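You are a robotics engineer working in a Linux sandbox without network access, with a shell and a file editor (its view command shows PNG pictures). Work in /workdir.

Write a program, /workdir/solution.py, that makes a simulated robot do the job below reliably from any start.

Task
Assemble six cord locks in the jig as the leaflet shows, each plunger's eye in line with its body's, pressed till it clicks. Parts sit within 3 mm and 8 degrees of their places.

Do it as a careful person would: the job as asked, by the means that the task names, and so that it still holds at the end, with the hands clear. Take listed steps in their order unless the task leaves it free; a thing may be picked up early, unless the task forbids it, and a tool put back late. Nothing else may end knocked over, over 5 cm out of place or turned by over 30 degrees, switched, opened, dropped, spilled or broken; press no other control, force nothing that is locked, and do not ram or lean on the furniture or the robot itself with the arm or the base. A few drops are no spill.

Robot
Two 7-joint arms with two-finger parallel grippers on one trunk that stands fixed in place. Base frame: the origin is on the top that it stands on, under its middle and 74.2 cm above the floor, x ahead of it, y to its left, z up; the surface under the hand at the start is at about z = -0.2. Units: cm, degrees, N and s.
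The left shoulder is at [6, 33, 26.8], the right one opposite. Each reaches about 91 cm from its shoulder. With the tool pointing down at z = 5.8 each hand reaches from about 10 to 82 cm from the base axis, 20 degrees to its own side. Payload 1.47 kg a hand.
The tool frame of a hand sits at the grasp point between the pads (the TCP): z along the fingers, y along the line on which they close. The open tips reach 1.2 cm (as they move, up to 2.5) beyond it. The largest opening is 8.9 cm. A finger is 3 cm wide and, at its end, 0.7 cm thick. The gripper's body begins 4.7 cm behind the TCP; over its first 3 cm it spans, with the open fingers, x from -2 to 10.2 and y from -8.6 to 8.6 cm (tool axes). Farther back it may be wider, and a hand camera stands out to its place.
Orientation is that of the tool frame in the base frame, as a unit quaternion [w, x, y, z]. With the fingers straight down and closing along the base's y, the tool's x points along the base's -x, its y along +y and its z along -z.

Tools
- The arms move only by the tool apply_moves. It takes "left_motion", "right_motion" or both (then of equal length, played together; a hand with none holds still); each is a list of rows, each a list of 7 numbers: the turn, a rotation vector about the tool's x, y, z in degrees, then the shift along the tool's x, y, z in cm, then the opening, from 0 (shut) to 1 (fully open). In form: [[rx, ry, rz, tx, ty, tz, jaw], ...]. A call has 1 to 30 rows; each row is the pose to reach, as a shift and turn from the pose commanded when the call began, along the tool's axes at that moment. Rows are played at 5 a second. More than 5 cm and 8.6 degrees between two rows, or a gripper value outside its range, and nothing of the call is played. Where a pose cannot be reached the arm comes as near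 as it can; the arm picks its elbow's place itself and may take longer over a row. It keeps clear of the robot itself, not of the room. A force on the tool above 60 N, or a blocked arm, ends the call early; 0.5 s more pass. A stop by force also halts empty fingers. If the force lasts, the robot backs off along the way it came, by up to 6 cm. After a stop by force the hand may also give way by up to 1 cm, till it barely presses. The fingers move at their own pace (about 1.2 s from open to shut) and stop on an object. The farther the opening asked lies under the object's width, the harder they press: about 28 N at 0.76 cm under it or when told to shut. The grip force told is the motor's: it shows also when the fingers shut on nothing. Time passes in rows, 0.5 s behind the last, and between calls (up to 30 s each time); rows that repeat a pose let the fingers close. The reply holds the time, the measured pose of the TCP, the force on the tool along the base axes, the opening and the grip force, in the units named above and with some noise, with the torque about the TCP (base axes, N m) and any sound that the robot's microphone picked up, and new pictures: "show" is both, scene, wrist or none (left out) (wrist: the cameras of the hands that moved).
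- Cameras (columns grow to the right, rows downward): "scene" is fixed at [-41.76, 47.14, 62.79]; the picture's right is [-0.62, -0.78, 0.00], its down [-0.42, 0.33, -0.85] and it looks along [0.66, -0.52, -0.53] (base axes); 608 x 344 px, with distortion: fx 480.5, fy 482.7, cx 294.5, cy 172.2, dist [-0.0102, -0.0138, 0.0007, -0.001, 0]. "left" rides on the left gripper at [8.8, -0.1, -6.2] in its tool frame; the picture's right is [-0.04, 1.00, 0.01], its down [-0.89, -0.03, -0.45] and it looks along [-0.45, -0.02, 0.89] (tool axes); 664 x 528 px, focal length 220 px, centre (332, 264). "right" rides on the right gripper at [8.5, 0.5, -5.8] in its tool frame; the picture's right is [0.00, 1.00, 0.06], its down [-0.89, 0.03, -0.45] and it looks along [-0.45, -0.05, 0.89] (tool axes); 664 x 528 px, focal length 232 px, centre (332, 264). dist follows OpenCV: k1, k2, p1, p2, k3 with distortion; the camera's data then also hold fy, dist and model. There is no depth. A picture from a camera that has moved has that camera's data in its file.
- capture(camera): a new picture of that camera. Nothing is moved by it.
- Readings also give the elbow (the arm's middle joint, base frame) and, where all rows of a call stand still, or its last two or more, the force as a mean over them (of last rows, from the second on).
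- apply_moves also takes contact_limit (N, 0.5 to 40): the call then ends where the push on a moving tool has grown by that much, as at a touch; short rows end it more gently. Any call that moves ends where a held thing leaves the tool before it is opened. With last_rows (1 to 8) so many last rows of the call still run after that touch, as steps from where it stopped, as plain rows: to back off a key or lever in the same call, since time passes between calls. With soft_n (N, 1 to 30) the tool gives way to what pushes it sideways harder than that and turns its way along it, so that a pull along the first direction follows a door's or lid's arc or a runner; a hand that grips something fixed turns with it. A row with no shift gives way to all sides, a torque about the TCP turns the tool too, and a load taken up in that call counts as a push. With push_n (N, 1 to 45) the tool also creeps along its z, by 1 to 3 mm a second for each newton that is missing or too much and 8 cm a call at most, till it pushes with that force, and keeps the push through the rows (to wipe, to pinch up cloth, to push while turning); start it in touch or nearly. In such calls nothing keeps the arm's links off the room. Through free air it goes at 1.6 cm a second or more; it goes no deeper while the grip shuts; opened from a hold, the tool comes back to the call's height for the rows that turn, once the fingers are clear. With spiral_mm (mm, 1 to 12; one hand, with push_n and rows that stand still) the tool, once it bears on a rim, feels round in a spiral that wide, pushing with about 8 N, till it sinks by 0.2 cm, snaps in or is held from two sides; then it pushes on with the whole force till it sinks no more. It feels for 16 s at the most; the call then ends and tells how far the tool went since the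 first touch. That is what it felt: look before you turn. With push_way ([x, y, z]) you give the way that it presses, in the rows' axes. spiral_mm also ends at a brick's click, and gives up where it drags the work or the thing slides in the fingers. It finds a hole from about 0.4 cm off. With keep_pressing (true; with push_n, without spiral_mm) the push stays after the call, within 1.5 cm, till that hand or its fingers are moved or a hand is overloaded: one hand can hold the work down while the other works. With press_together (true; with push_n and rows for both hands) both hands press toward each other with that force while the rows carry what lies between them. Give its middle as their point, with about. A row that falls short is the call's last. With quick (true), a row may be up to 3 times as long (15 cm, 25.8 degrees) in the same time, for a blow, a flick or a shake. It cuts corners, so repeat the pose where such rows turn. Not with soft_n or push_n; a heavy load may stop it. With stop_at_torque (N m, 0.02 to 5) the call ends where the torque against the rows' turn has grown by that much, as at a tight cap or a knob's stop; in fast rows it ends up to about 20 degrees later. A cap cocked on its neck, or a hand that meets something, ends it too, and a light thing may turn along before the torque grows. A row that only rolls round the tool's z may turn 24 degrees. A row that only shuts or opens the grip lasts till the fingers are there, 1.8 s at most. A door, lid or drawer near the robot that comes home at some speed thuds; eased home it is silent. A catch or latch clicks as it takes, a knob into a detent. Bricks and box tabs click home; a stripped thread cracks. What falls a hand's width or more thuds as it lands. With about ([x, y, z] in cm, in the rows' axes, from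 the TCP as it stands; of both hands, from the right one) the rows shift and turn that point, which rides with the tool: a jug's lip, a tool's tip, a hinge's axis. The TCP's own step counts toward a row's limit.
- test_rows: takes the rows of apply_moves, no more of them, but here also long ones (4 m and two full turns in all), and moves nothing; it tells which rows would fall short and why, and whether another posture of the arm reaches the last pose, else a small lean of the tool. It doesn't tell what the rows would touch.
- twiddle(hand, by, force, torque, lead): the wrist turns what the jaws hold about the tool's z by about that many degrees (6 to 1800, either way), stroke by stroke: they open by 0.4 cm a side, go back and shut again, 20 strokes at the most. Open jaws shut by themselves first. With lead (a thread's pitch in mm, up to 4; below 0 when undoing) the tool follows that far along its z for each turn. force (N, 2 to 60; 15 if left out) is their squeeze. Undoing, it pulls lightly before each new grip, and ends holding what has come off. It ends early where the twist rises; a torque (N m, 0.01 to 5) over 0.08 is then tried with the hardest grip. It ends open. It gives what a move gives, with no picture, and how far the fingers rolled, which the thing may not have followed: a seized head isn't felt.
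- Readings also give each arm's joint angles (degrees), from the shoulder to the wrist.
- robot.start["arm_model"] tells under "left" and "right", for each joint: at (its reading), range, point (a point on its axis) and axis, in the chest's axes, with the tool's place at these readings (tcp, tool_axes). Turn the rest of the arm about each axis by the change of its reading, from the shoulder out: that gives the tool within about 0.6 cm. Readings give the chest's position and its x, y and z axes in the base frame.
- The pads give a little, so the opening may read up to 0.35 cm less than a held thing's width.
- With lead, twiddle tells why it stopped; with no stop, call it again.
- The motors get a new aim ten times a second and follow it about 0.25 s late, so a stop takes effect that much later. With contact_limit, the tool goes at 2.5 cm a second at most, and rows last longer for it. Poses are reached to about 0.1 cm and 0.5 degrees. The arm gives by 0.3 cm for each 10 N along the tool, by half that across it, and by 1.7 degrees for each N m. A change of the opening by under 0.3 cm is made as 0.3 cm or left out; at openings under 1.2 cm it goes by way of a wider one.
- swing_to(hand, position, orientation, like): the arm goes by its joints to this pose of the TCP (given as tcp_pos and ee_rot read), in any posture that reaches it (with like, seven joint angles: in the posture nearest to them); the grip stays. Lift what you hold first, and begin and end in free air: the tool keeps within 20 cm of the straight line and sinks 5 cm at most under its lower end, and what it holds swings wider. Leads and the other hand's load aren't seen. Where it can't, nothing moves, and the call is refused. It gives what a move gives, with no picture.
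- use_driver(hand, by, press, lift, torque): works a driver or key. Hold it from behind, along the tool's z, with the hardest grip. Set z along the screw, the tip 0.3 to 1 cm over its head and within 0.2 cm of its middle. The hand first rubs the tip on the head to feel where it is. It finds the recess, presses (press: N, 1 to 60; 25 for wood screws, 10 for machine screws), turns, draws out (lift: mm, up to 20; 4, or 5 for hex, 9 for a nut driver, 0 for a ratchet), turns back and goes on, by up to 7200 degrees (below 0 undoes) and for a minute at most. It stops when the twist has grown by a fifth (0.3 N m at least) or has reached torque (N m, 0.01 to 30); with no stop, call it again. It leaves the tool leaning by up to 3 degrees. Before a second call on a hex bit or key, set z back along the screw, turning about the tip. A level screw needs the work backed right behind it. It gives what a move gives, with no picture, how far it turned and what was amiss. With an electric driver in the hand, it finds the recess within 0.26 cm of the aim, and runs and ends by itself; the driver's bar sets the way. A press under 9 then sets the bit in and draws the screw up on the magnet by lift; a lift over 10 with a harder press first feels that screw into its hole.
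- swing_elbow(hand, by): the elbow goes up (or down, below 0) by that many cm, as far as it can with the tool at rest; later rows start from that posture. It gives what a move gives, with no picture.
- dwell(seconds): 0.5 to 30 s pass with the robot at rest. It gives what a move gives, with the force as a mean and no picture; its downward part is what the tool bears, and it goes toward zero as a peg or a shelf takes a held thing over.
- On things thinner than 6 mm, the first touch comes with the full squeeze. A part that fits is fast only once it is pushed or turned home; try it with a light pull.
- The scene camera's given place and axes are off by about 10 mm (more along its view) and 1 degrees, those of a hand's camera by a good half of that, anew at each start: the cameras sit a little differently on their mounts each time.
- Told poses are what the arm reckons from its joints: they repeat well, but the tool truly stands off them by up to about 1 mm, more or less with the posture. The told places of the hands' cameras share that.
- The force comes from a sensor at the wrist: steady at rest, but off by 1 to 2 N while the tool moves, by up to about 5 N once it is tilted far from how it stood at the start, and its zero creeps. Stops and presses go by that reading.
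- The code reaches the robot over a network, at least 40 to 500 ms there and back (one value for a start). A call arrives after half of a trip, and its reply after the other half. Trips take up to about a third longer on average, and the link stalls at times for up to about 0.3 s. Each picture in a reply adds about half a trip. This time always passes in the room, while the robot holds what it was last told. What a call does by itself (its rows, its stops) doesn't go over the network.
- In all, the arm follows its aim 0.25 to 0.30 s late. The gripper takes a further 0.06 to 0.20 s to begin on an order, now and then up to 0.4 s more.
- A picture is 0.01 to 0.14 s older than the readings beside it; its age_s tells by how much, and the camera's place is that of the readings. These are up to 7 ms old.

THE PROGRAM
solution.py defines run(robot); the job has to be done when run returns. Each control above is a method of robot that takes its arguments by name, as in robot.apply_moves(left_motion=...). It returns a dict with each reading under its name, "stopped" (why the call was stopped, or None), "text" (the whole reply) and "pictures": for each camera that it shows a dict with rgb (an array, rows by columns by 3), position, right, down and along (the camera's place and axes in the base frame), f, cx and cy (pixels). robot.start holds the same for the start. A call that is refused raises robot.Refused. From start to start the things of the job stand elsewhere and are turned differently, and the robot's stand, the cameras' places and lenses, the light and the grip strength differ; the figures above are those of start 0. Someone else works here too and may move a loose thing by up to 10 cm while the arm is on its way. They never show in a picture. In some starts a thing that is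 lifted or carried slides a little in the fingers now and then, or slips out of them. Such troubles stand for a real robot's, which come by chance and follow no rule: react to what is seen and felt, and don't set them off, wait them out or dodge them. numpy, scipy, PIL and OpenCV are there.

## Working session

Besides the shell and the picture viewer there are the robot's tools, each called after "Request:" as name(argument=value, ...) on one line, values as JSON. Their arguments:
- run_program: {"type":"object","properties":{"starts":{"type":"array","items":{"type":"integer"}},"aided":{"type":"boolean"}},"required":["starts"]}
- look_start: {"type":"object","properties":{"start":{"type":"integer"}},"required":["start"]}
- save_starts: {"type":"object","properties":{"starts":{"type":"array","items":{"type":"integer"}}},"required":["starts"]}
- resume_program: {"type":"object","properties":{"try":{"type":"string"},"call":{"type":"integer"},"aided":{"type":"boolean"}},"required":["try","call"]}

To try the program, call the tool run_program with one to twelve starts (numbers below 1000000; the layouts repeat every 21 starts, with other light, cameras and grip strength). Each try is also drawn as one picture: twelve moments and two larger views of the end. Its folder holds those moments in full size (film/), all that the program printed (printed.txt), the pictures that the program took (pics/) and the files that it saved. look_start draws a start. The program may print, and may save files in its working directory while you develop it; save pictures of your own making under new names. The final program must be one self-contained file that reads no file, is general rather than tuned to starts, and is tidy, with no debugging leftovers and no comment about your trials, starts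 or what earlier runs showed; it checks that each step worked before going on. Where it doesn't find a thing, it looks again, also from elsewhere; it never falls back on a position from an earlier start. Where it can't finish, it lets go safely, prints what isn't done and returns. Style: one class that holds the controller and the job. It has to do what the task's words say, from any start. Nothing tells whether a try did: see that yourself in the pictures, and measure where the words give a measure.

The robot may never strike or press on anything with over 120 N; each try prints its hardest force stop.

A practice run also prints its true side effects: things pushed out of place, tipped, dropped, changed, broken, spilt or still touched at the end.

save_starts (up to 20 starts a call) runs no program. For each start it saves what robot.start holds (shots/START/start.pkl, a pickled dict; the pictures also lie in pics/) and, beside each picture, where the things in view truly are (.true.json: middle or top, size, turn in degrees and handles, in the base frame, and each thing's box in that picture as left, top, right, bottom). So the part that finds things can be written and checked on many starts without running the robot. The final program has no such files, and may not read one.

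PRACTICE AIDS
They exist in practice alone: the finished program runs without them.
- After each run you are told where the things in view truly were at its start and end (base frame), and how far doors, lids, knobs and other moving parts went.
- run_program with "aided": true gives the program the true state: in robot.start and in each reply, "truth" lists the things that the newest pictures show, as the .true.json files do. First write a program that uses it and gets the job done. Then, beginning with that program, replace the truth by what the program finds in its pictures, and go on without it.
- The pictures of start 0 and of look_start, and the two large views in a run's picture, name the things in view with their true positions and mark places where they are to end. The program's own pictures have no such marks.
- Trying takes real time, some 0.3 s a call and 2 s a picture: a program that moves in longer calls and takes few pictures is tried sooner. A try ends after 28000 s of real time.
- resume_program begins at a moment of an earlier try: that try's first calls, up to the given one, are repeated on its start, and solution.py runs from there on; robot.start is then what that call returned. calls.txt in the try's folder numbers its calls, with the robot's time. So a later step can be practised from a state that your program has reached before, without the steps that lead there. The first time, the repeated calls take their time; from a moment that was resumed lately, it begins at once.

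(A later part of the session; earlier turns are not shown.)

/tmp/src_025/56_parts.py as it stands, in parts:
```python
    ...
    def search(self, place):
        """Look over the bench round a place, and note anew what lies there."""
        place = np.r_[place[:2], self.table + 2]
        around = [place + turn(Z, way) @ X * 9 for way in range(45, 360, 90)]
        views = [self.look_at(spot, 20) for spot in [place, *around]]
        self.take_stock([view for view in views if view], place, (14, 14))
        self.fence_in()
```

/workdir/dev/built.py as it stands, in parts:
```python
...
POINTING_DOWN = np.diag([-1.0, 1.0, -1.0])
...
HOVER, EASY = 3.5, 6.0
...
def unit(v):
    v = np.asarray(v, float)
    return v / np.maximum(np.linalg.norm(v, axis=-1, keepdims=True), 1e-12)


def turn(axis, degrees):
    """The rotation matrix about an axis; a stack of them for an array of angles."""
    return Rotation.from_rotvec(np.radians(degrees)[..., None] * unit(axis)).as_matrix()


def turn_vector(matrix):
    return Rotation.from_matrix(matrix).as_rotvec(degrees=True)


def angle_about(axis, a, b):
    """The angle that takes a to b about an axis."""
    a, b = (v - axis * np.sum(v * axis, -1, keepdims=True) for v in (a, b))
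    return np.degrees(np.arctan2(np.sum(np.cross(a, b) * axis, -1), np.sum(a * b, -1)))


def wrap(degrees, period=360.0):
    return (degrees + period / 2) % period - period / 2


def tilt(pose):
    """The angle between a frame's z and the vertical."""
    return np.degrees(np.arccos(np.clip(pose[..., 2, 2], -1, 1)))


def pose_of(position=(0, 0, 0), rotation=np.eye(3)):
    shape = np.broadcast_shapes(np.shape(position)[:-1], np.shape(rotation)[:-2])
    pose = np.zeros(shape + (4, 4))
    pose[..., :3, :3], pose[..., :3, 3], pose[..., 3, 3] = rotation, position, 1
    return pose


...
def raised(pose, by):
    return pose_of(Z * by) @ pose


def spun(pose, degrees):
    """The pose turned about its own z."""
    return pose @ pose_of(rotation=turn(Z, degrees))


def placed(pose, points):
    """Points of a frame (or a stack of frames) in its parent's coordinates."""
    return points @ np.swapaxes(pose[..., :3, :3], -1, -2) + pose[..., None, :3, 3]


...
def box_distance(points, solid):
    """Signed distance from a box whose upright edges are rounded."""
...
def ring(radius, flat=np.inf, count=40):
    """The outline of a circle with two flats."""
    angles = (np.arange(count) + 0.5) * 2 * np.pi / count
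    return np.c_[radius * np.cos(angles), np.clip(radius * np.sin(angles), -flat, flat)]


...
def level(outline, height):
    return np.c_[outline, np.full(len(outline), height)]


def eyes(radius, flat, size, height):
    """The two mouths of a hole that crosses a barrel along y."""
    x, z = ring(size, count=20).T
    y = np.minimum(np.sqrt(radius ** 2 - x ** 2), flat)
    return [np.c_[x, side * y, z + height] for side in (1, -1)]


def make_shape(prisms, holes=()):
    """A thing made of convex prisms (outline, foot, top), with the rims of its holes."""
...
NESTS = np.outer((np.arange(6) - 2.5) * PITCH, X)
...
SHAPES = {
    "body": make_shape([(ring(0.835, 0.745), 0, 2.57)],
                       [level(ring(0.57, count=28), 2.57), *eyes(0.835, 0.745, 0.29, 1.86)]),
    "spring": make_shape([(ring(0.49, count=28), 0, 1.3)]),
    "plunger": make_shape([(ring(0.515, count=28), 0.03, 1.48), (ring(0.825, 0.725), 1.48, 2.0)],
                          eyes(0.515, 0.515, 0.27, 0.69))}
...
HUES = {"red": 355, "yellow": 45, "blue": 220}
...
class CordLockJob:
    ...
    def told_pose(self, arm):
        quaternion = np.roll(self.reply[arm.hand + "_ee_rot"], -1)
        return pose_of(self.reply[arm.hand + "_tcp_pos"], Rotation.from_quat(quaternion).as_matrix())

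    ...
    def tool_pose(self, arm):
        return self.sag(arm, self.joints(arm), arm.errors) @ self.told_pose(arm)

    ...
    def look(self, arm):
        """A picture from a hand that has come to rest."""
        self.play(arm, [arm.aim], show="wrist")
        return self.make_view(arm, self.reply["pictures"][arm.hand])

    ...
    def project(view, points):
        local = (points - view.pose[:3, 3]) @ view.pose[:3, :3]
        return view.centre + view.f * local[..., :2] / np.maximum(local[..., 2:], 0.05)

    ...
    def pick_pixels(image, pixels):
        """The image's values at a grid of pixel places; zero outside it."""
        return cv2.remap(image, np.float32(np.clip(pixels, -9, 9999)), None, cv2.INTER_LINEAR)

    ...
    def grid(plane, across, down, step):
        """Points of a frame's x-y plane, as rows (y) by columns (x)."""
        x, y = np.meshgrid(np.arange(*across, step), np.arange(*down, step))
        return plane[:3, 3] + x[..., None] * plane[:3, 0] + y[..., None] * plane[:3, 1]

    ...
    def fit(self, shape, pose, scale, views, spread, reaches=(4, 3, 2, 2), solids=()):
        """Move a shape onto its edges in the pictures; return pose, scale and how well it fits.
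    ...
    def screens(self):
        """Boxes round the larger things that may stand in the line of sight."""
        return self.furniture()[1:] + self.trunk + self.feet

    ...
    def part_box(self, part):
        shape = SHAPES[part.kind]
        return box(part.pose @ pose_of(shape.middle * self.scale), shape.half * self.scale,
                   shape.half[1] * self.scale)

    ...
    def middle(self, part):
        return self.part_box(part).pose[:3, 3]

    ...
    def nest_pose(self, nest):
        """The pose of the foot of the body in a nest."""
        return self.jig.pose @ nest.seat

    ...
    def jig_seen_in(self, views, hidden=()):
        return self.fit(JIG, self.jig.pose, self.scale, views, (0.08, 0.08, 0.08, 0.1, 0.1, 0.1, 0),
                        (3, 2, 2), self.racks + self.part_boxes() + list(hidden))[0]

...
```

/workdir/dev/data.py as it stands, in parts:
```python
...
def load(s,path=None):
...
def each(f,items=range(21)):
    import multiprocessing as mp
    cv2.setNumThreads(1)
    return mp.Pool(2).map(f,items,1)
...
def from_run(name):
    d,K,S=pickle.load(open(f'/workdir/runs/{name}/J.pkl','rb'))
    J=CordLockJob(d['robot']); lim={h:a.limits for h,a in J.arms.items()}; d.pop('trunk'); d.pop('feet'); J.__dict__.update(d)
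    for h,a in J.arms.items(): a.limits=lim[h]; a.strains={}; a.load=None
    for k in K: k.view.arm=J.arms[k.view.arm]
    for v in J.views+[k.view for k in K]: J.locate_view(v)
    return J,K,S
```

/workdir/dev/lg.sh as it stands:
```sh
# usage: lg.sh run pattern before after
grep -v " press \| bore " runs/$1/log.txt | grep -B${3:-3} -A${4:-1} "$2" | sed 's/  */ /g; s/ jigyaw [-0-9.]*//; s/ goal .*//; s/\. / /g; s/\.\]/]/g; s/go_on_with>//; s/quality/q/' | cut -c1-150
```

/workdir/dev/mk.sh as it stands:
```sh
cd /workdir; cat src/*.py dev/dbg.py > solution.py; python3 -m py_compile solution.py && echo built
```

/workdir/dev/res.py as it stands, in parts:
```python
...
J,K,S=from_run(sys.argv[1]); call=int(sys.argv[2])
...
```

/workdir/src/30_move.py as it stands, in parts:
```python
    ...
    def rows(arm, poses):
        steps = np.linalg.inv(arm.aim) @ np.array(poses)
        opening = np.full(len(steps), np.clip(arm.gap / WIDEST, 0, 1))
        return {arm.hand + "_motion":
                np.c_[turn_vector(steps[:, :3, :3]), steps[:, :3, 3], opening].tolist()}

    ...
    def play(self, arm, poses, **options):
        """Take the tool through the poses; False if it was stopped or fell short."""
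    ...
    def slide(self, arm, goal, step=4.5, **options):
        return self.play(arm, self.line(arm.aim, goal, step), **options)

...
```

```bash
cd /workdir && for s in 37 23 25; do echo == $s; sh dev/lg.sh 034_start$s "would not go in" 11 0 | sed 's/\[[-0-9. ]*\] x=/x=/; s/depth=[0-9.]* //' | cut -c1-135; done | awk '!/lower/ || /x=0.0 y=0.0|x=0.14|x=-0.14/'
```

```text
== 37
#227 527s inspect blue body [ 31.7 -25.8 0.9] err [-0.04 0 -0.09] tilt 0/0 dyaw -3.8 q=0.58 spot=1.0
#227 527s plan blue body [ 31.7 -25.8 0.9] right cost 0.3 lean 0/0 camz 0.0 open 0.9 load [0 0 4.12]
#232 540s hover blue body [ 31.7 -25.8 0.9] err [-0.04 0 -0.09] tilt 0/0 dyaw -3.8 q=0.77 moved=0.01
#238 551s over blue body [23.2 0.5 5.1] err [-0 0.01 -0.05] tilt 0/0 dyaw -4.1 
#240 555s lower blue body x=0.0 y=0.0 short=0.68 force=[-0.1 0 0.6] stop=True
#243 559s lower blue body x=0.14 y=0.0 short=0.64 force=[ 0 -0.6 0.4] stop=True
#246 564s lower blue body x=-0.14 y=0.0 short=0.69 force=[-0.3 -0.4 0.6] stop=True
Mishap: the body would not go in
== 23
#124 300s inspect red body [ 10.9 -13.1 0.5] err [-0.02 -0.02 -0.03] tilt 0/0 dyaw 2.2 q=0.63 spot=1.0
#124 300s plan red body [ 10.9 -13.1 0.5] left cost 0.2 lean 0/0 camz 0.0 open 0.9 load [-0 -0 4.09]
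#128 309s hover red body [ 10.9 -13.1 0.5] err [-0.02 -0.02 -0.03] tilt 0/0 dyaw 2.2 q=0.68 moved=0.04
#134 320s over red body [29.2 6 4.5] err [-0.02 -0.05 -0.09] tilt 0/0 dyaw -0.1 
#136 323s lower red body x=0.0 y=0.0 short=0.72 force=[ 0 0.5 -0.3] stop=True
#139 327s lower red body x=0.14 y=0.0 short=0.7 force=[0.3 0.8 0.1] stop=True
#142 331s lower red body x=-0.14 y=0.0 short=0.62 force=[-1 -0.4 -0.5] stop=True
Mishap: the body would not go in
== 25
#127 312s inspect red body [ 48 -48.9 0.7] err [ 0.05 -0.06 -0.07] tilt 0/0 dyaw -4.7 q=0.53 spot=1.0
#127 312s plan red body [ 48 -48.9 0.7] right cost 0.3 lean 0/0 camz 0.0 open 0.9 load [0 0 4.03]
#129 317s hover red body [ 48 -48.9 0.7] q=0.74 moved=0.03
#135 330s over red body [ 29 -21.8 4.7] err [-0.03 0.04 -0.06] tilt 0/0 dyaw -4.4 
#137 334s lower red body x=0.0 y=0.0 short=0.67 force=[-0.2 0.2 0.3] stop=True
#140 338s lower red body x=0.14 y=0.0 short=0.64 force=[-0.1 -0.1 0.4] stop=True
#143 343s lower red body x=-0.14 y=0.0 short=0.73 force=[-0.3 0.2 0.2] stop=True
Mishap: the body would not go in
--
#291 654s inspect blue body [ 45.1 -56.8 0.7] err [-0.02 -0.02 -0.07] tilt 0/0 dyaw 2.6 q=0.62 spot=1.0
#291 654s plan blue body [ 45.1 -56.8 0.7] right cost 0.4 lean 0/0 camz 0.0 open 0.9 load [ 0 -0 4.03]
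#293 661s hover blue body [ 45.1 -56.8 0.7] err [-0.02 -0.02 -0.07] tilt 0/0 dyaw 2.6 q=0.76 moved=0.06
#299 676s over blue body [ 30.6 -32.4 4.8] err [-0.02 0.02 -0.07] tilt 0/0 dyaw 1.4 
#301 680s lower blue body x=0.0 y=0.0 short=0.71 force=[-0.1 0.2 0.4] stop=True
#304 684s lower blue body x=0.14 y=0.0 short=0.67 force=[0.1 0.6 0.4] stop=True
#307 688s lower blue body x=-0.14 y=0.0 short=0.8 force=[0 0.1 0.1] stop=True
Mishap: the body would not go in
```

```bash
cd /workdir && cat > /tmp/a.py <<'E'
import glob,re
for f in sorted(glob.glob('runs/03[24]_start*/log.txt')+glob.glob('runs/027_start*/log.txt')):
    L=open(f).read().split('\n'); out=[]
    for i,l in enumerate(L):
        if ' over ' in l and ' body ' in l:
            m=re.search(r'dyaw (\S+) jigyaw (\S+)',l); j=i+1; sh=[]
            while ' lower ' in L[j]: sh.append(re.search(r'short=(\S+)',L[j]).group(1)); j+=1
            e=re.search(r'jigyaw (\S+)',L[j]) if ' exam ' in L[j] else None
            out.append(f"{m.group(2) if m else '?'}:{len(sh) if 'Mishap' not in L[j] else 'X'+','.join(s[1:] for s in sh)}>{e.group(1) if e else ''}")
    print(f[5:-8],' '.join(out))
E
python3 /tmp/a.py; cat dev/show.py; python3 dev/show.py 034_start23 134
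```

```text
027_start12 -1.1:1>-1.1 0.9:3>-0.1 -0.1:1>-0.1 2.9:1>2.9 -0.1:1>-0.1
027_start16 -0.9:1>-0.9 5.1:2>5.1 -0.9:1>0.1 4.1:2>4.1 -0.9:2>-0.9 0.1:1>0.1
027_start3 0.2:3>1.2 0.2:1>0.2 0.2:4>3.2 0.2:1>0.2 0.2:1>0.2 -0.8:1>-0.8
027_start8 0.5:2>-0.5 0.5:2>0.5 -0.5:1>-0.5 -0.5:1>-0.5 -1.5:2>-0.5 -0.5:4>3.5
032_start12 -0.1:1>-0.1 3.9:1>3.9 -1.1:1>-1.1 -2.1:1>-2.1 -0.1:1>-0.1 1.9:1>1.9
032_start13 -0.5:2>-1.5 -0.5:1>-0.5 -1.5:1>-1.5 -0.5:1>0.5 -0.5:1>-1.5 0.5:1>0.5
032_start16 0.1:1>0.1 0.1:1>0.1 -0.9:1>0.1 3.1:2>0.1 -2.9:4>0.1 1.1:1>1.1
032_start20 -0.5:2>-0.5 1.5:1>1.5 0.5:1>0.5 -0.5:1>-0.5 -3.5:1>-2.5 -0.5:1>-0.5
032_start3 0.2:1>0.2 2.2:1>2.2 0.2:1>0.2 0.2:1>0.2 -1.8:1>-1.8 0.2:1>0.2
032_start7 -0.1:1>-0.1 0.9:4>4.9 -0.1:2>-0.1 0.9:1>0.9 -0.1:1>-0.1 -1.1:5>-4.1
034_start12 -0.1:2>-0.1 -0.1:1>-0.1 -0.1:1>-0.1 -0.1:1>-0.1 -2.1:1>-2.1 0.9:1>0.9
034_start21 1.2:3>1.2 0.2:1>0.2 4.2:1>3.2 -0.8:1>-0.8 -0.8:1>-0.8 1.2:1>1.2
034_start22 -1.5:1>-1.5 -0.5:1>-0.5 0.5:1>0.5 -0.5:1>-0.5 0.5:1>0.5 0.5:1>0.5
034_start23 -0.9:1>-0.9 0.1:X.72,.7,.62,.67,.62,.8,.84> ?:1> ?:1>0.1 ?:1> 0.1:1>0.1 1.1:1>1.1
034_start25 0.5:1>0.5 4.5:X.67,.64,.73,.64,.7,.83,.8> -0.5:1>-0.5 -0.5:3>-0.5 4.5:3>4.5 -1.5:X.71,.67,.8,.7,.62,.7,.8> -2.5:4>-1.5 -5.5:1>-5.5
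034_start26 -0.4:1>-0.4 -1.4:5>-4.4 -0.4:1>-0.4 -0.4:1>-0.4 0.6:2>-0.4 0.6:2>0.6
034_start37 4.2:1>4.2 -0.8:2>0.2 -1.8:1>-2.8 -1.8:1>-0.8 4.2:X.68,.64,.69,.66,.69,.72,.84> 0.2:1>0.2 1.2:2>0.2
034_start41 -1.5:1>-1.5 -0.5:1>-0.5 0.5:5>-3.5 1.5:3>1.5 6.5:5>3.5 0.5:2>0.5
exec(open('/workdir/dev/data.py').read())
J,K,S=from_run(sys.argv[1]); calls=[int(c) for c in sys.argv[2:]]
cols=[]
for k in K:
    if k.call in calls:
        v=k.view; d=np.linalg.norm(v.pose[:3,3]-k.pose[:3,3]); half=2.1*v.f/((k.pose[:3,3]-v.pose[:3,3])@v.pose[:3,2])
        a=cv2.resize(overlay(J,v,SHAPES[k.kind],k.pose,J.scale,half,90/half,1.2),(180,180))
        b=crop(J,v,J.middle(k),2.1,180,f'{k.call} {k.tag}')
        cols.append(np.vstack([b,a]))
while len(cols)>8 and len(cols)%8: cols.append(0*cols[0])
cv2.imwrite('/tmp/show.png',np.vstack([np.hstack(cols[i:i+8]) for i in range(0,len(cols),8)])[...,::-1])
```

```bash
cd /workdir && cat dev/res.py; cat dev/x1.py | head -30; sed -n 132,140p runs/034_start23/calls.txt | cut -c1-200
```

```text
# usage: python3 dev/res.py RUN CALL test.py : builds solution.py with the state of that run and test(J) as the job
exec(open('/workdir/dev/data.py').read())
import base64
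J,K,S=from_run(sys.argv[1]); call=int(sys.argv[2])
k=[k for k in K if k.call<=call][-1] if K[0].call<=call else K[0]
parts=k.parts+[Record(kind=k.kind,colour=k.colour,pose=k.pose,nest=None)]*(k.tag!='bore')
st=dict(table=J.table,scale=J.scale,jig=J.jig,leaflet=J.leaflet,racks=J.racks,extent=J.extent,fences=J.fences,parts=parts,last_seen=J.jig.pose[:3,3],
  nests=[Record(number=n.number,colour=n.colour,parts=[],checked=0,clicked=False,yaws={'body':0},seat=n.seat) for n in J.nests])
for n in st['nests']:
    for kind in ('body','spring','plunger'):
        c=[p for p in parts if p.kind==kind and J.distance(p,J.nest_pose(n)[:3,3])<.5]
        if not c: break
        c[0].nest=n; c[0].turns=0; n.parts.append(c[0]); n.checked+=1
blob=base64.b64encode(pickle.dumps((st,{h:(a.errors,a.mount) for h,a in J.arms.items()}))).decode()
src=''.join(open(f).read() for f in sorted(glob.glob('/workdir/src/*.py')))+open('/workdir/dev/dbg.py').read()+open(sys.argv[3]).read()+f'''
import base64
def _assemble(J):
    st,arms=pickle.loads(base64.b64decode("{blob}")); J.__dict__.update(st)
    for h,a in J.arms.items(): a.errors,a.mount=arms[h]
    test(J)
Dbg.assemble=_assemble
_run=run
def run(robot):
    robot.start['pictures']={{h:robot.capture(camera=h)['pictures'][h] for h in HANDS}}
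    _run(robot)
'''
open('/workdir/solution.py','w').write(src); print('built')
import re
def test(J):
    rng=np.random.default_rng(0); out=[]
    a=J.arms['right']; J.slide(a,pose_of([8,-8,3])@a.aim)
    for h,s in (('right',-1),('left',1)):
        a=J.arms[h]; a.gap=2.2; print(J.park(J.other(a)))
        for i in range(48):
            c=np.array([(6,33,0),(6,-33,0),(0,0,0)][i%3]); b=rng.uniform(-50,50)+[-45,45,0][i%3]; u=turn(Z,b)@X
            R=turn(np.cross(Z,u),rng.choice([15,30,45]))@turn(Z,b+rng.choice([0,180,180,90,270]))@POINTING_DOWN
            home=pose_of(c+17*u+9*Z,R)
            if J.hand_gap(a,home,a.gap,J.obstacles())<2 or not J.travel(a,home): continue
            for z,side in ((1.7,0),(1.7,5),(1.7,-5),(5,0)):
                low=pose_of(c+17*u+z*Z,R); first=J.line(a.aim,low)
                goal=pose_of(c+z*Z+side*np.cross(Z,u),R)
                poses=(first+J.line(low,goal,.6))[:30]
                r=J.robot.test_rows(**J.rows(a,poses))['text']
                m=re.search(r'\(row (\d+): ([^;]*); short by ([\d.]+)',r)
                if not m or int(m[1])<=len(first): continue
                n=int(m[1]); q=J.joints(a)
                for p in poses[:n-1]+[pose_of(-float(m[3])*unit(goal[:3,3]-low[:3,3]))@poses[n-1]]:
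                    q=J.follow(a,q,p) if q is not None else q
                if q is not None: out.append((h,q,J.joints(J.other(a)),m[2],None,p[:3,3]))
    pickle.dump(out,open('lim.pkl','wb'))
132 315.8 s apply_moves
133 318.8 s apply_moves
134 319.6 s apply_moves
135 321.4 s apply_moves
136 323.4 s apply_moves
137 324.4 s apply_moves
138 325.3 s apply_moves
139 327.3 s apply_moves
140 328.3 s apply_moves
```

```bash
cd /workdir && cat > dev/x1.py <<'E'
import builtins
def test(J):
    a=min(J.arms.values(),key=lambda a:a.aim[2,3]); a.gap=J.reply[a.hand+'_finger_gap']-.5
    top=a.aim.copy(); seat=raised(top,-HOVER); P=builtins.print
    P('gap',J.reply[a.hand+'_finger_gap'],'scale',round(J.scale,3),'closing vs jig y',round(abs(top[:3,1]@J.jig.pose[:3,1]),2),'tilt',round(180-tilt(top),1))
    J.slide(a,raised(seat,1.2),.4)
    for x,y in ((0,0),(.08,0),(-.08,0),(0,.08),(0,-.08)):
        s=pose_of(J.jig.pose[:3,:3]@[x,y,0])@seat; J.play(a,[raised(s,1.2)]*3); f0=np.array(J.reply[a.hand+'_ft_force']); out=[]
        for h in (.8,.7,.6,.5,.4,.3,.15):
            J.play(a,[raised(s,h)]*3); f=(np.array(J.reply[a.hand+'_ft_force'])-f0)@J.jig.pose[:3,:3]
            d=(J.told_pose(a)[:3,3]-seat[:3,3])@J.jig.pose[:3,:3]
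            out.append(f'{d[2]:.2f}:({f[0]:.0f},{f[1]:.0f},{f[2]:.0f})')
            if f[2]>14: break
        P(x,y,' '.join(out),d[:2].round(2)); J.slide(a,raised(s,1.2),.3)
E
python3 dev/res.py 034_start23 134 dev/x1.py
```

```text
built
```

Request:
resume_program(try="034_start23", call=134)

```text
start 23: the program ran to its end; ended at 378 s after 48 calls; force stops 0; side effects: barrel is still touched; picture: runs/035_start23/film.png
truly, at the start (base frame, cm): cord lock body middle [49.7, -27.7, 0.5], turned 19.0 degrees; small spring middle [31.8, -27.5, -0.1], turned -163.0 degrees; cord lock body middle [21.2, -34.0, 0.5], turned -141.0 degrees; small spring middle [30.1, 23.3, -0.1], turned 115.0 degrees; cord lock body middle [9.4, -8.3, 0.5], turned -12.0 degrees; small spring middle [41.2, -38.0, -0.1], turned -84.0 degrees; cord lock body middle [15.3, -3.5, 0.5], turned -167.0 degrees; small spring middle [46.4, -36.8, -0.1], turned 36.0 degrees; cord lock body middle [36.9, -29.1, 0.5], turned -73.0 degrees; cord lock body middle [10.9, -13.1, 0.5], turned -164.0 degrees; small spring middle [50.6, -18.2, -0.1], turned 175.0 degrees; loose plunger middle [45.1, -0.1, -0.1], turned 77.0 degrees; loose plunger middle [22.4, -8.8, -0.1], turned 166.0 degrees; loose plunger middle [34.2, 23.1, -0.1], turned -141.0 degrees; loose plunger middle [28.4, 17.0, -0.1], turned 100.0 degrees; loose plunger middle [37.2, -15.7, -0.1], turned -178.0 degrees
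truly, at the end (base frame, cm): 
gap 1.64 scale 0.973 closing vs jig y 0.26 tilt 0.5
0 0 0.86:(-0,-1,0) 0.74:(-1,-1,-0) 0.58:(0,-0,-0) 0.49:(0,-0,0) 0.49:(-0,-0,0) 0.32:(-0,-0,-0) 0.12:(0,-0,0) [-0.04  0.03]
0.08 0 0.82:(0,0,0) 0.73:(0,0,0) 0.64:(-0,0,-0) 0.52:(0,1,0) 0.38:(0,0,0) 0.30:(0,0,0) 0.17:(0,-0,0) [0.06 0.02]
-0.08 0 0.80:(0,0,1) 0.73:(1,0,2) 0.68:(1,-0,3) 0.54:(3,1,1) 0.49:(3,0,2) 0.31:(4,1,-0) 0.20:(3,-0,1) [-0.04  0.05]
0 0.08 0.82:(1,0,0) 0.71:(1,-0,0) 0.62:(1,-0,0) 0.49:(1,-0,-0) 0.40:(0,0,0) 0.31:(1,-0,0) 0.17:(1,-0,0) [-0.02  0.04]
0 -0.08 0.81:(0,-0,-0) 0.74:(1,1,2) 0.59:(2,2,-0) 0.54:(2,2,0) 0.43:(2,2,1) 0.32:(1,2,0) 0.13:(1,2,1) [-0.   -0.01]
cpu 0 clicked 0 refused 0 / 0 mishaps 0
```

View /tmp/show.png

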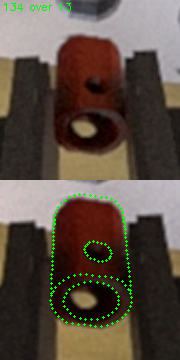

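```bash
cd /workdir && cat > dev/t46.py <<'E'
exec(open('/workdir/dev/data.py').read())
import re
np.set_printoptions(precision=2, suppress=True, linewidth=200)
def one(r):
    J,K,S=from_run(r); L=open(f'runs/{r}/log.txt').read().split('\n'); out=[]
    for k in K:
        if k.tag!='over': continue
        i=[i for i,l in enumerate(L) if l.startswith(f'#{k.call} ') and ' over ' in l][0]; n=0
        while ' lower ' in L[i+1+n]: n+=1
        m=re.search(r'x=(\S+) y=(\S+)',L[i+n]) if n else None
        J.parts=k.parts; p=Record(kind=k.kind,pose=k.pose)
        c=J.jig_seen_in([k.view],[J.part_box(p)])@np.linalg.inv(J.jig.pose); g=k.pose[:3,3]-3.5*Z
        d=placed(c,g[None])[0]-g; T=k.view.true_tool; along=unit(np.cross(T[:3,1],Z))
        out.append((r,k.call,k.kind,n+('Mishap' in L[i+1+n]),np.array([d@along,d@T[:3,1],d[2]]),m and (float(m[1]),float(m[2]))))
    return out
R=sum(each(one,[r for r in sorted(os.listdir('runs')) if r[:3] in ('032','034')]),[])
for kind in ('body','spring','plunger'):
    A=np.array([r[4] for r in R if r[2]==kind and r[3]==1]); print(kind,len(A),'first go: mean',A.mean(0),'sd',A.std(0),'max',abs(A).max(0))
    for r in R:
        if r[2]==kind and r[3]>1: print('  ',r[0][:3],r[0][9:],*r[1:2],*r[3:])
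E
python3 dev/t46.py
```

```text
body 63 first go: mean [ 0.   -0.    0.02] sd [0.02 0.02 0.02] max [0.06 0.05 0.07]
   032 13 94 2 [ 0.02 -0.01  0.01] (0.14, 0.0)
   032 16 178 2 [-0.02 -0.03  0.05] (0.14, 0.0)
   032 16 208 4 [ 0.03  0.03 -0.01] (0.0, 0.12)
   032 20 97 2 [0.02 0.01 0.02] (0.14, 0.0)
   032 7 129 4 [ 0.   -0.01 -0.01] (0.0, 0.12)
   032 7 176 2 [-0.02  0.02 -0.01] (0.14, 0.0)
   032 7 260 5 [-0.04  0.04  0.  ] (0.0, -0.12)
   034 12 129 2 [-0.01  0.    0.02] (0.14, 0.0)
   034 21 100 3 [0.01 0.04 0.02] (-0.14, 0.0)
   034 23 134 8 [-0.01 -0.    0.01] (-0.28, 0.0)
   034 25 135 8 [ 0.02 -0.01  0.02] (-0.28, 0.0)
   034 25 216 3 [ 0.05 -0.05  0.02] (-0.14, 0.0)
   034 25 251 3 [ 0.01 -0.02  0.02] (-0.14, 0.0)
   034 25 299 8 [-0.   -0.02  0.  ] (-0.28, 0.0)
   034 25 350 4 [-0.01  0.02  0.04] (0.0, 0.12)
   034 26 158 5 [ 0.    0.04 -0.01] (0.0, -0.12)
   034 26 260 2 [ 0.02 -0.02  0.03] (0.14, 0.0)
   034 26 290 2 [ 0.    0.02 -0.03] (0.14, 0.0)
   034 37 151 2 [-0.   -0.03 -0.01] (0.14, 0.0)
   034 37 238 8 [-0.   -0.06  0.03] (-0.28, 0.0)
   034 37 315 2 [-0.02 -0.05  0.03] (0.14, 0.0)
   034 41 156 5 [ 0.02  0.05 -0.  ] (0.0, -0.12)
   034 41 209 3 [ 0.   -0.02 -0.01] (-0.14, 0.0)
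   034 41 239 5 [-0.02 -0.01  0.03] (0.0, -0.12)
   034 41 293 2 [-0.01  0.04  0.01] (0.14, 0.0)
spring 81 first go: mean [ 0.01 -0.    0.01] sd [0.02 0.02 0.03] max [0.09 0.05 0.08]
   032 13 345 2 [-0.02  0.03  0.05] (0.14, 0.0)
   034 41 324 2 [-0.03 -0.02  0.09] (0.14, 0.0)
plunger 78 first go: mean [-0.01  0.    0.03] sd [0.03 0.02 0.02] max [0.08 0.08 0.08]
```

```bash
cd /workdir && cat > dev/x1.py <<'E'
import builtins
def test(J):
    a=min(J.arms.values(),key=lambda a:a.aim[2,3]); a.gap=J.reply[a.hand+'_finger_gap']-.5
    top=a.aim.copy(); seat=raised(top,-HOVER); P=builtins.print; R=J.jig.pose[:3,:3]
    P('sag',((J.tool_pose(a)-J.told_pose(a))[:3,3]@R).round(2))
    J.slide(a,raised(seat,1.2),.4)
    for lim in (5.5,14):
      out=[]
      for x,y in ((0,0),(.08,0),(-.08,0),(0,.08),(0,-.08),(.16,0),(0,.16),(-.07,-.07),(-.14,0),(0,-.14),(.22,0),(0,.22),(0,0)):
        s=pose_of(R@[x,y,0])@seat; J.slide(a,raised(s,1.2),.4)
        J.slide(a,raised(s,.1),.1,contact_limit=lim); f=np.array(J.reply[a.hand+'_ft_force'])@R
        out.append(f'({x},{y}) {J.told_pose(a)[2,3]-seat[2,3]:.2f}'+('!' if J.reply['stopped'] else f' f{f[0]:.0f},{f[1]:.0f}'))
        J.slide(a,raised(s,1.2),.3)
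      P(lim,' | '.join(out))
    J.slide(a,top); J.look(a)
E
python3 dev/res.py 034_start23 134 dev/x1.py
```

```text
built
```

Request:
resume_program(try="034_start23", call=134)

```text
start 23: the program ran to its end; ended at 451 s after 83 calls; force stops 0; side effects: barrel is still touched; picture: runs/036_start23/film.png
truly, at the start (base frame, cm): cord lock body middle [49.7, -27.7, 0.5], turned 19.0 degrees; small spring middle [31.8, -27.5, -0.1], turned -163.0 degrees; cord lock body middle [21.2, -34.0, 0.5], turned -141.0 degrees; small spring middle [30.1, 23.3, -0.1], turned 115.0 degrees; cord lock body middle [9.4, -8.3, 0.5], turned -12.0 degrees; small spring middle [41.2, -38.0, -0.1], turned -84.0 degrees; cord lock body middle [15.3, -3.5, 0.5], turned -167.0 degrees; small spring middle [46.4, -36.8, -0.1], turned 36.0 degrees; cord lock body middle [36.9, -29.1, 0.5], turned -73.0 degrees; cord lock body middle [10.9, -13.1, 0.5], turned -164.0 degrees; small spring middle [50.6, -18.2, -0.1], turned 175.0 degrees; loose plunger middle [45.1, -0.1, -0.1], turned 77.0 degrees; loose plunger middle [22.4, -8.8, -0.1], turned 166.0 degrees; loose plunger middle [34.2, 23.1, -0.1], turned -141.0 degrees; loose plunger middle [28.4, 17.0, -0.1], turned 100.0 degrees; loose plunger middle [37.2, -15.7, -0.1], turned -178.0 degrees
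truly, at the end (base frame, cm): 
sag [-0.03 -0.   -0.01]
5.5 (0,0) 0.12 f-0,0 | (0.08,0) 0.16 f-1,-0 | (-0.08,0) 0.15 f2,1 | (0,0.08) 0.13 f-0,-1 | (0,-0.08) 0.16 f1,2 | (0.16,0) 0.75! | (0,0.16) 0.72! | (-0.07,-0.07) 0.17 f1,2 | (-0.14,0) 0.14 f2,-1 | (0,-0.14) 0.11 f-1,3 | (0.22,0) 0.87! | (0,0.22) 0.72! | (0,0) 0.13 f-0,0
14 (0,0) 0.12 f-0,0 | (0.08,0) 0.16 f-1,-0 | (-0.08,0) 0.20 f2,1 | (0,0.08) 0.06 f-0,-0 | (0,-0.08) 0.17 f1,3 | (0.16,0) 0.79! | (0,0.16) 0.09 f-0,-2 | (-0.07,-0.07) 0.12 f1,2 | (-0.14,0) 0.15 f2,0 | (0,-0.14) 0.16 f-1,3 | (0.22,0) 0.81! | (0,0.22) 0.70! | (0,0) 0.08 f-0,-0
cpu 0 clicked 0 refused 0 / 0 mishaps 0
```

```bash
cd /workdir && python3 - <<'E'
exec(open('/workdir/dev/data.py').read())
J,K,S=from_run('034_start23'); k=[k for k in K if k.call==134][0]
print(k.view.tool[:3,3],k.view.true_tool[:3,3],k.pose[:3,3],[placed(J.jig.pose,NESTS*J.scale)[1]],J.nest_pose(J.nests[1])[:3,3], J.arms['left'].errors.round(3))
E
cat > dev/x1.py <<'E'
import builtins
def test(J):
    a=min(J.arms.values(),key=lambda a:a.aim[2,3]); a.gap=2*J.scale*.85-.6
    top=a.aim.copy(); P=builtins.print; R=J.jig.pose[:3,:3]
    P(top[:3,3]); f0=np.array(J.reply[a.hand+'_ft_force'])
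    for h in np.arange(.1,1,.1):
        J.play(a,[raised(top,-h)]*3); f=(np.array(J.reply[a.hand+'_ft_force'])-f0)@R
        P(J.told_pose(a)[:3,3],f.round(1))
        if f[2]>16: break
E
python3 dev/res.py 034_start23 135 dev/x1.py
```

```text
[29.26  6.02  7.4 ] [29.253  6.049  7.391] [29.176  6.05   3.257] [array([29.234,  6.047,  0.683])] [29.265  6.024 -0.193] [-0.212  0.233 -0.7   -0.516 -0.416  0.147 -0.029 -0.03   0.012  0.023 -0.079  0.036]
built
```

Request:
resume_program(try="034_start23", call=135)

```text
start 23: the program ran to its end; ended at 333 s after 11 calls; force stops 0; side effects: barrel is still touched; picture: runs/037_start23/film.png
truly, at the start (base frame, cm): cord lock body middle [49.7, -27.7, 0.5], turned 19.0 degrees; small spring middle [31.8, -27.5, -0.1], turned -163.0 degrees; cord lock body middle [21.2, -34.0, 0.5], turned -141.0 degrees; small spring middle [30.1, 23.3, -0.1], turned 115.0 degrees; cord lock body middle [9.4, -8.3, 0.5], turned -12.0 degrees; small spring middle [41.2, -38.0, -0.1], turned -84.0 degrees; cord lock body middle [15.3, -3.5, 0.5], turned -167.0 degrees; small spring middle [46.4, -36.8, -0.1], turned 36.0 degrees; cord lock body middle [36.9, -29.1, 0.5], turned -73.0 degrees; cord lock body middle [10.9, -13.1, 0.5], turned -164.0 degrees; small spring middle [50.6, -18.2, -0.1], turned 175.0 degrees; loose plunger middle [45.1, -0.1, -0.1], turned 77.0 degrees; loose plunger middle [22.4, -8.8, -0.1], turned 166.0 degrees; loose plunger middle [34.2, 23.1, -0.1], turned -141.0 degrees; loose plunger middle [28.4, 17.0, -0.1], turned 100.0 degrees; loose plunger middle [37.2, -15.7, -0.1], turned -178.0 degrees
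truly, at the end (base frame, cm): 
[29.36  6.05  5.13]
[29.3   6.05  5.03] [ 0.2 -0.4  0.6]
[29.32  6.06  4.93] [ 0.2 -0.   0.4]
[29.33  6.05  4.84] [-0.4 -0.2  0.2]
[29.33  6.06  4.72] [0.4 0.1 0. ]
[29.31  6.06  4.61] [-0.5  0.3  0.3]
[29.31  6.06  4.54] [ 0.6 -0.7  0.4]
[29.32  6.05  4.42] [ 0.3 -0.  -0.3]
[29.32  6.04  4.33] [0.5 0.  0.3]
[29.3   6.06  4.21] [0.1 0.1 0.5]
cpu 0 clicked 0 refused 0 / 0 mishaps 0
```

```bash
cd /workdir && cat > dev/x1.py <<'E'
import builtins
def test(J):
    a=min(J.arms.values(),key=lambda a:a.aim[2,3]); a.gap=2*J.scale*.85-.6
    top=a.aim.copy(); P=builtins.print; R=J.jig.pose[:3,:3]
    P(top[:3,3],J.reply['stopped'],turn_vector(top[:3,:3]@POINTING_DOWN)); f0=np.array(J.reply[a.hand+'_ft_force'])
    for h in np.arange(0,.7,.1):
        J.play(a,[raised(top,-h)]*3); f=(np.array(J.reply[a.hand+'_ft_force'])-f0)
        P(J.told_pose(a)[:3,3],f.round(1))
        if f[2]>16: break
E
python3 dev/res.py 034_start23 136 dev/x1.py
```

```text
built
```

Request:
resume_program(try="034_start23", call=136)

```text
start 23: the program ran to its end; ended at 332 s after 9 calls; force stops 0; side effects: barrel is still touched; picture: runs/038_start23/film.png
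truly, at the start (base frame, cm): cord lock body middle [49.7, -27.7, 0.5], turned 19.0 degrees; small spring middle [31.8, -27.5, -0.1], turned -163.0 degrees; cord lock body middle [21.2, -34.0, 0.5], turned -141.0 degrees; small spring middle [30.1, 23.3, -0.1], turned 115.0 degrees; cord lock body middle [9.4, -8.3, 0.5], turned -12.0 degrees; small spring middle [41.2, -38.0, -0.1], turned -84.0 degrees; cord lock body middle [15.3, -3.5, 0.5], turned -167.0 degrees; small spring middle [46.4, -36.8, -0.1], turned 36.0 degrees; cord lock body middle [36.9, -29.1, 0.5], turned -73.0 degrees; cord lock body middle [10.9, -13.1, 0.5], turned -164.0 degrees; small spring middle [50.6, -18.2, -0.1], turned 175.0 degrees; loose plunger middle [45.1, -0.1, -0.1], turned 77.0 degrees; loose plunger middle [22.4, -8.8, -0.1], turned 166.0 degrees; loose plunger middle [34.2, 23.1, -0.1], turned -141.0 degrees; loose plunger middle [28.4, 17.0, -0.1], turned 100.0 degrees; loose plunger middle [37.2, -15.7, -0.1], turned -178.0 degrees
truly, at the end (base frame, cm): 
[29.33  6.12  4.69] stopped in row 7 (left hand): the force on the tool changed by as much as was asked; the commanded pose now lies on the row's line, as far along as the tool got [   0.32    0.32 -157.15]
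[29.26  6.03  4.71] [-0.1 -0.3  0.1]
[29.32  6.06  4.58] [-0.4 -0.9  0.3]
[29.33  6.05  4.49] [-0.2 -0.6 -0.2]
[29.33  6.05  4.37] [-0.1  0.   0.1]
[29.32  6.05  4.26] [ 0.  -0.2 -0.1]
[29.32  6.06  4.17] [-0.4  0.1 -0.4]
[29.33  6.05  4.06] [-0.5 -0.2 -0.2]
cpu 0 clicked 0 refused 0 / 0 mishaps 0
```

```bash
cd /workdir && sh dev/mk.sh && cat > dev/t47.py <<'E'
# gather the close views of standing parts with their true yaw
exec(open('/workdir/dev/data.py').read())
def one(r):
    J,K,S=from_run(r); out=[]
    for (tag,call),g in itertools.groupby(K,key=lambda k:(k.tag,k.call)):
        g=list(g); k=g[0]
        if tag not in('exam','inspect') or k.kind=='spring' or not k.truth or tilt(k.pose)>20 or k.truth['tilt']>5: continue
        p=Record(kind=k.kind,pose=k.pose)
        if np.linalg.norm(J.middle(p)-k.truth['centre'])>.4: continue
        J.parts=k.parts
        near=[s for s in J.screens()+[J.part_box(q) for q in k.parts if q.kind!='spring'] if box_distance(J.middle(p),s)<8]
        views=[]
        for x in g:
            v=x.view; c=np.int32(J.project(v,J.middle(p))); lo=np.maximum(c-70,0)
            views.append(Record(rgb=v.rgb[lo[1]:c[1]+70,lo[0]:c[0]+70].copy(),free=v.free[lo[1]:c[1]+70,lo[0]:c[0]+70].copy(),f=v.f,centre=v.centre-lo,pose=v.pose))
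        out.append(Record(run=r,call=call,tag=tag,kind=k.kind,colour=k.colour,pose=k.pose,yaw=k.truth['yaw'],centre=np.array(k.truth['centre']),scale=J.scale,views=views,solids=near))
    return out
D=sum(each(one,[r for r in sorted(os.listdir('runs')) if r[:3] in sys.argv[1:]]),[])
pickle.dump(D,open('dev/cache/yaws.pkl','wb'))
for key in (('inspect','body'),('exam','body'),('exam','plunger')):
    e=np.array([wrap(angle_about(Z,X,d.pose[:3,0])-d.yaw,180) for d in D if (d.tag,d.kind)==key]); print(key,len(e),e.std().round(2),np.sort(abs(e))[-8:].round(1))
E
python3 dev/t47.py 027 032 034
cat > dev/t48.py <<'E'
exec(open('/workdir/dev/data.py').read())
D=pickle.load(open('dev/cache/yaws.pkl','rb')); J=from_run('034_start23')[0]; rows=[]
for tag,kind,h in (('inspect','body',2.57),('exam','plunger',2.0)):
    row=[]
    for col in HUES:
        acc=[]
        for d in D:
            if (d.tag,d.kind,d.colour)!=(tag,kind,col): continue
            v=max(d.views,key=lambda v:unit(v.pose[:3,3]-d.centre)[2])
            if unit(v.pose[:3,3]-d.centre)[2]<.98: continue
            p=J.fit(SHAPES[kind],pose_of(d.pose[:3,3],turn(Z,d.yaw)),d.scale,[v],(.3,.3,0,0,0,0,0),(3,2,2),d.solids)[0]
            g=J.grid(raised(p,h*d.scale),(-1.2*d.scale,1.199*d.scale),(-1.2*d.scale,1.199*d.scale),.008*d.scale)
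            acc.append(cv2.remap(np.float32(v.rgb),np.float32(J.project(v,g)),None,cv2.INTER_CUBIC))
        im=np.mean(acc,0); im=(255*np.clip(im/im.max(),0,1)**.7).astype('u1')
        if col=='blue':
            for q in SHAPES[kind].hulls[-1][:40]: cv2.circle(im,tuple(np.int32((q[:2]+1.2)/.008)),1,(0,255,0),-1)
        cv2.putText(im,str(len(acc)),(2,12),0,.4,(0,255,0)); row.append(im)
    row.append((255*np.clip(acc[0]/acc[0].max(),0,1)**.7).astype('u1')); rows.append(np.hstack(row))
cv2.imwrite('/tmp/show.png',np.vstack(rows)[...,::-1])
E
python3 dev/t48.py
```

```text
built
('inspect', 'body') 121 2.12 [ 4.1  4.2  4.6  4.7  4.7  6.2  7.1 11.1]
('exam', 'body') 126 0.81 [1.6 1.7 1.7 1.7 1.9 2.3 2.5 2.9]
('exam', 'plunger') 262 2.21 [5.3 5.3 5.7 6.  6.  6.2 7.7 7.8]
```

View /tmp/show.png

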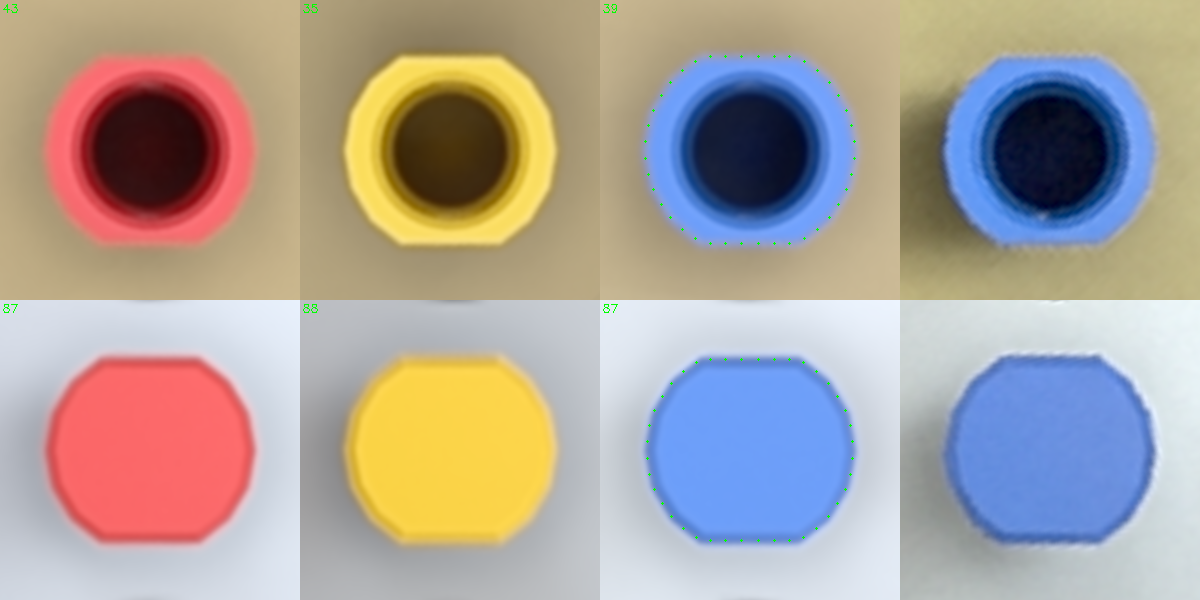

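```bash
cd /workdir && cat > dev/t49.py <<'E'
exec(open('/workdir/dev/data.py').read())
D=pickle.load(open('dev/cache/yaws.pkl','rb')); J=from_run('034_start23')[0]
def sides(d,v,pose,half,lo,hi):
    h=2*SHAPES[d.kind].half[2]*d.scale; out=[]
    for side in (0,180):
        g=J.grid(spun(pose@pose_of(h*Z),side),np.array([-.6,.601])*d.scale,np.array([lo,hi])*d.scale,.02*d.scale)
        im=J.pick_pixels(np.float32(v.rgb),J.project(v,g))
        gx,gy=(ndimage.gaussian_filter(im,(1.5,1.5,0),o,mode='nearest') for o in ((0,1,0),(1,0,0)))
        w=np.clip(1-(np.linspace(-.6,.6,im.shape[1])/half)**2,0,1)[:,None]
        out.append([(w*gx*gy).sum(),(w*(gy*gy-gx*gx)).sum(),unit(v.pose[:3,3]-d.centre)[2],unit(v.pose[:3,3]-d.centre)@spun(pose,side)[:3,1]])
    return out
def est(d,half,mode,lo=.55,hi=.92):
    pose=d.pose
    for _ in range(3):
        A=np.array([s for v in d.views for s in sides(d,v,pose,half,lo,hi)])
        w={'top':A[:,2]==A[:,2].max(),'all':A[:,2]>0,'far':(A[:,2]==A[:,2].max())|(A[:,3]<0),'slant':A[:,2]<A[:,2].max()}[mode]/np.sqrt(np.hypot(A[:,0],A[:,1])+1e-9)
        pose=spun(pose,-np.degrees(np.arctan2(2*w@A[:,0],w@A[:,1]))/2)
    return wrap(angle_about(Z,X,pose[:3,0])-d.yaw,180)
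def one(a):
    o=str(a)
    for key in (('inspect','body'),('exam','body'),('exam','plunger')):
        e=np.array([est(d,*a) for d in D if (d.tag,d.kind)==key]); o+=f' | {e.mean():.2f} {e.std():.2f} {np.sort(abs(e))[-3:].round(1)}'
    print(o,flush=True)
each(one,[(h,m) for h in (.33,.38,.43) for m in ('top','all','far','slant')])
E
python3 dev/t49.py
```

```text
(0.33, 'all') | 0.02 1.18 [3.4 3.5 3.9] | -0.15 1.58 [4.4 7.  8.5] | 0.69 3.79 [16.3 16.8 19.4]
(0.33, 'top') | -0.17 1.46 [3.7 3.9 7.8] | -0.29 1.69 [6.4 6.5 6.6] | 0.01 1.16 [3.5 3.6 4.3]
(0.33, 'far') | -0.13 1.64 [4.9 5.4 5.8] | -0.24 1.36 [3.5 4.  5. ] | 0.31 2.91 [20.6 20.7 31.3]
(0.33, 'slant') | 0.13 1.68 [5.  5.4 5.7] | 0.03 2.81 [11.2 13.  16.2] | 2.06 11.51 [39.5 51.3 59.1]
(0.38, 'all') | 0.06 1.28 [3.8 3.8 3.9] | -0.16 2.08 [ 6.9  9.5 11.6] | 0.73 5.30 [19.3 19.3 27.2]
(0.38, 'top') | -0.21 1.47 [4.  4.2 7.8] | -0.27 1.64 [5.9 6.3 6.6] | -0.03 1.17 [3.6 3.9 4. ]
(0.38, 'far') | -0.12 1.75 [5.1 5.6 6.3] | -0.19 1.42 [3.2 3.5 7.3] | 0.41 4.03 [27.3 30.  37.4]
(0.38, 'slant') | 0.23 1.83 [5.6 5.7 5.9] | 0.13 4.34 [16.8 19.2 28.4] | 2.02 15.09 [54.6 56.4 60.3]
(0.43, 'top') | -0.27 1.63 [4.4 4.8 8.1] | -0.28 1.64 [5.1 6.4 6.8] | -0.09 1.30 [4.1 4.2 4.5]
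(0.43, 'all') | 0.13 1.48 [3.9 4.1 4.2] | -0.25 2.80 [10.  11.8 13.8] | 0.31 6.94 [23.9 24.8 31.5]
(0.43, 'far') | -0.13 1.98 [5.6 6.1 6.5] | -0.20 1.60 [ 3.5  3.6 10. ] | 0.34 4.66 [30.5 32.7 39.5]
(0.43, 'slant') | 0.39 2.11 [5.8 6.4 6.5] | 0.11 5.98 [19.6 20.9 40.3] | 0.81 18.09 [57.4 57.6 60.7]
```

```bash
cd /workdir && cat > dev/t50.py <<'E'
exec(open('/workdir/dev/data.py').read())
D=pickle.load(open('dev/cache/yaws.pkl','rb')); J=from_run('034_start23')[0]
def poly(r,flat):
    a=np.arcsin(flat/r)*np.linspace(-1,1,7); c=r*np.c_[np.cos(a),np.sin(a)]; c=np.r_[c,-c[:1]]
    h=np.concatenate([np.linspace(p,q,int(np.linalg.norm(q-p)/.16)+1,endpoint=False) for p,q in zip(c,c[1:])]); return np.r_[h,-h]
def shapes(name):
    if name=='old': return SHAPES
    r,f,top=name
    return {'body':make_shape([(poly(r,f),0,2.57)],[level(ring(.57,count=28),2.57),*eyes(.835,f,.29,1.86)]),
      'plunger':make_shape([(ring(.515,count=28),.03,1.48),(poly(r,f),1.48,top)],eyes(.515,.515,.27,.69))}
def one(a):
    S=shapes(a[0]); o=str(a); rng=np.random.default_rng(0)
    for key in (('inspect','body'),('exam','body'),('exam','plunger')):
        e=[]
        for d in D:
            if (d.tag,d.kind)!=key: continue
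            V=d.views if a[1]=='all' else [max(d.views,key=lambda v:unit(v.pose[:3,3]-d.centre)[2])]
            sp=(.15,.15,.3,1,1,10,0) if a[1]=='all' else (.15,.15,0,0,0,10,.02)
            p=J.fit(S[d.kind],d.pose,d.scale,V,sp,a[2],d.solids)[0]
            e.append(wrap(angle_about(Z,X,p[:3,0])-d.yaw,180))
        e=np.array(e); o+=f' | {e.mean():.2f} {e.std():.2f} {np.sort(abs(e))[-3:].round(1)}'
    print(o,flush=True)
each(one,[(s,m,r) for s in ('old',(.85,.75,2.),(.85,.75,1.93)) for m in ('all','top') for r in ((2,2,2),(4,4,4))])
E
time python3 dev/t50.py
```

```text
('old', 'all', (2, 2, 2)) | -0.05 1.27 [3.7 5.8 6.8] | 0.09 0.79 [2.3 2.4 2.8] | -0.04 1.27 [4.4 4.8 5.1]
('old', 'all', (4, 4, 4)) | -0.05 1.50 [3.6 5.2 6.2] | -0.11 0.90 [2.2 2.4 2.6] | -0.08 1.22 [3.9 4.  5.2]
('old', 'top', (2, 2, 2)) | -0.00 0.61 [1.5 1.9 2.4] | 0.21 1.70 [5.5 6.  6.9] | -0.06 1.13 [3.8 4.9 8.9]
('old', 'top', (4, 4, 4)) | -0.02 0.64 [1.6 1.6 2.7] | 0.36 1.60 [5.1 5.7 5.9] | 0.00 0.98 [3.  3.9 4.4]
((0.85, 0.75, 2.0), 'all', (2, 2, 2)) | -0.06 1.42 [4.1 4.2 7.7] | 0.09 0.78 [2.  2.3 2.9] | -0.03 0.75 [2.2 2.4 2.6]
((0.85, 0.75, 2.0), 'all', (4, 4, 4)) | 0.08 1.50 [4.4 4.5 4.7] | -0.14 0.87 [2.  2.1 2.7] | -0.05 0.89 [2.6 2.8 2.9]
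((0.85, 0.75, 2.0), 'top', (2, 2, 2)) | -0.02 0.50 [1.2 1.4 1.7] | 0.17 1.00 [2.9 3.5 5. ] | 0.01 0.71 [2.3 2.3 2.3]
((0.85, 0.75, 2.0), 'top', (4, 4, 4)) | -0.03 0.54 [1.4 1.4 1.8] | 0.21 1.28 [4.4 4.6 4.7] | 0.03 0.75 [2.2 2.5 2.8]
((0.85, 0.75, 1.93), 'all', (2, 2, 2)) | -0.06 1.42 [4.1 4.2 7.7] | 0.09 0.78 [2.  2.3 2.9] | 0.01 0.65 [2.1 2.4 2.6]
((0.85, 0.75, 1.93), 'top', (2, 2, 2)) | -0.02 0.50 [1.2 1.4 1.7] | 0.17 1.00 [2.9 3.5 5. ] | 0.01 0.71 [2.2 2.3 2.3]
((0.85, 0.75, 1.93), 'all', (4, 4, 4)) | 0.08 1.50 [4.4 4.5 4.7] | -0.14 0.87 [2.  2.1 2.7] | -0.00 0.75 [2.2 2.3 2.3]
((0.85, 0.75, 1.93), 'top', (4, 4, 4)) | -0.03 0.54 [1.4 1.4 1.8] | 0.21 1.28 [4.4 4.6 4.7] | 0.03 0.78 [2.6 2.9 3.4]
real	0m25.011s
user	0m46.544s
sys	0m0.392s
```

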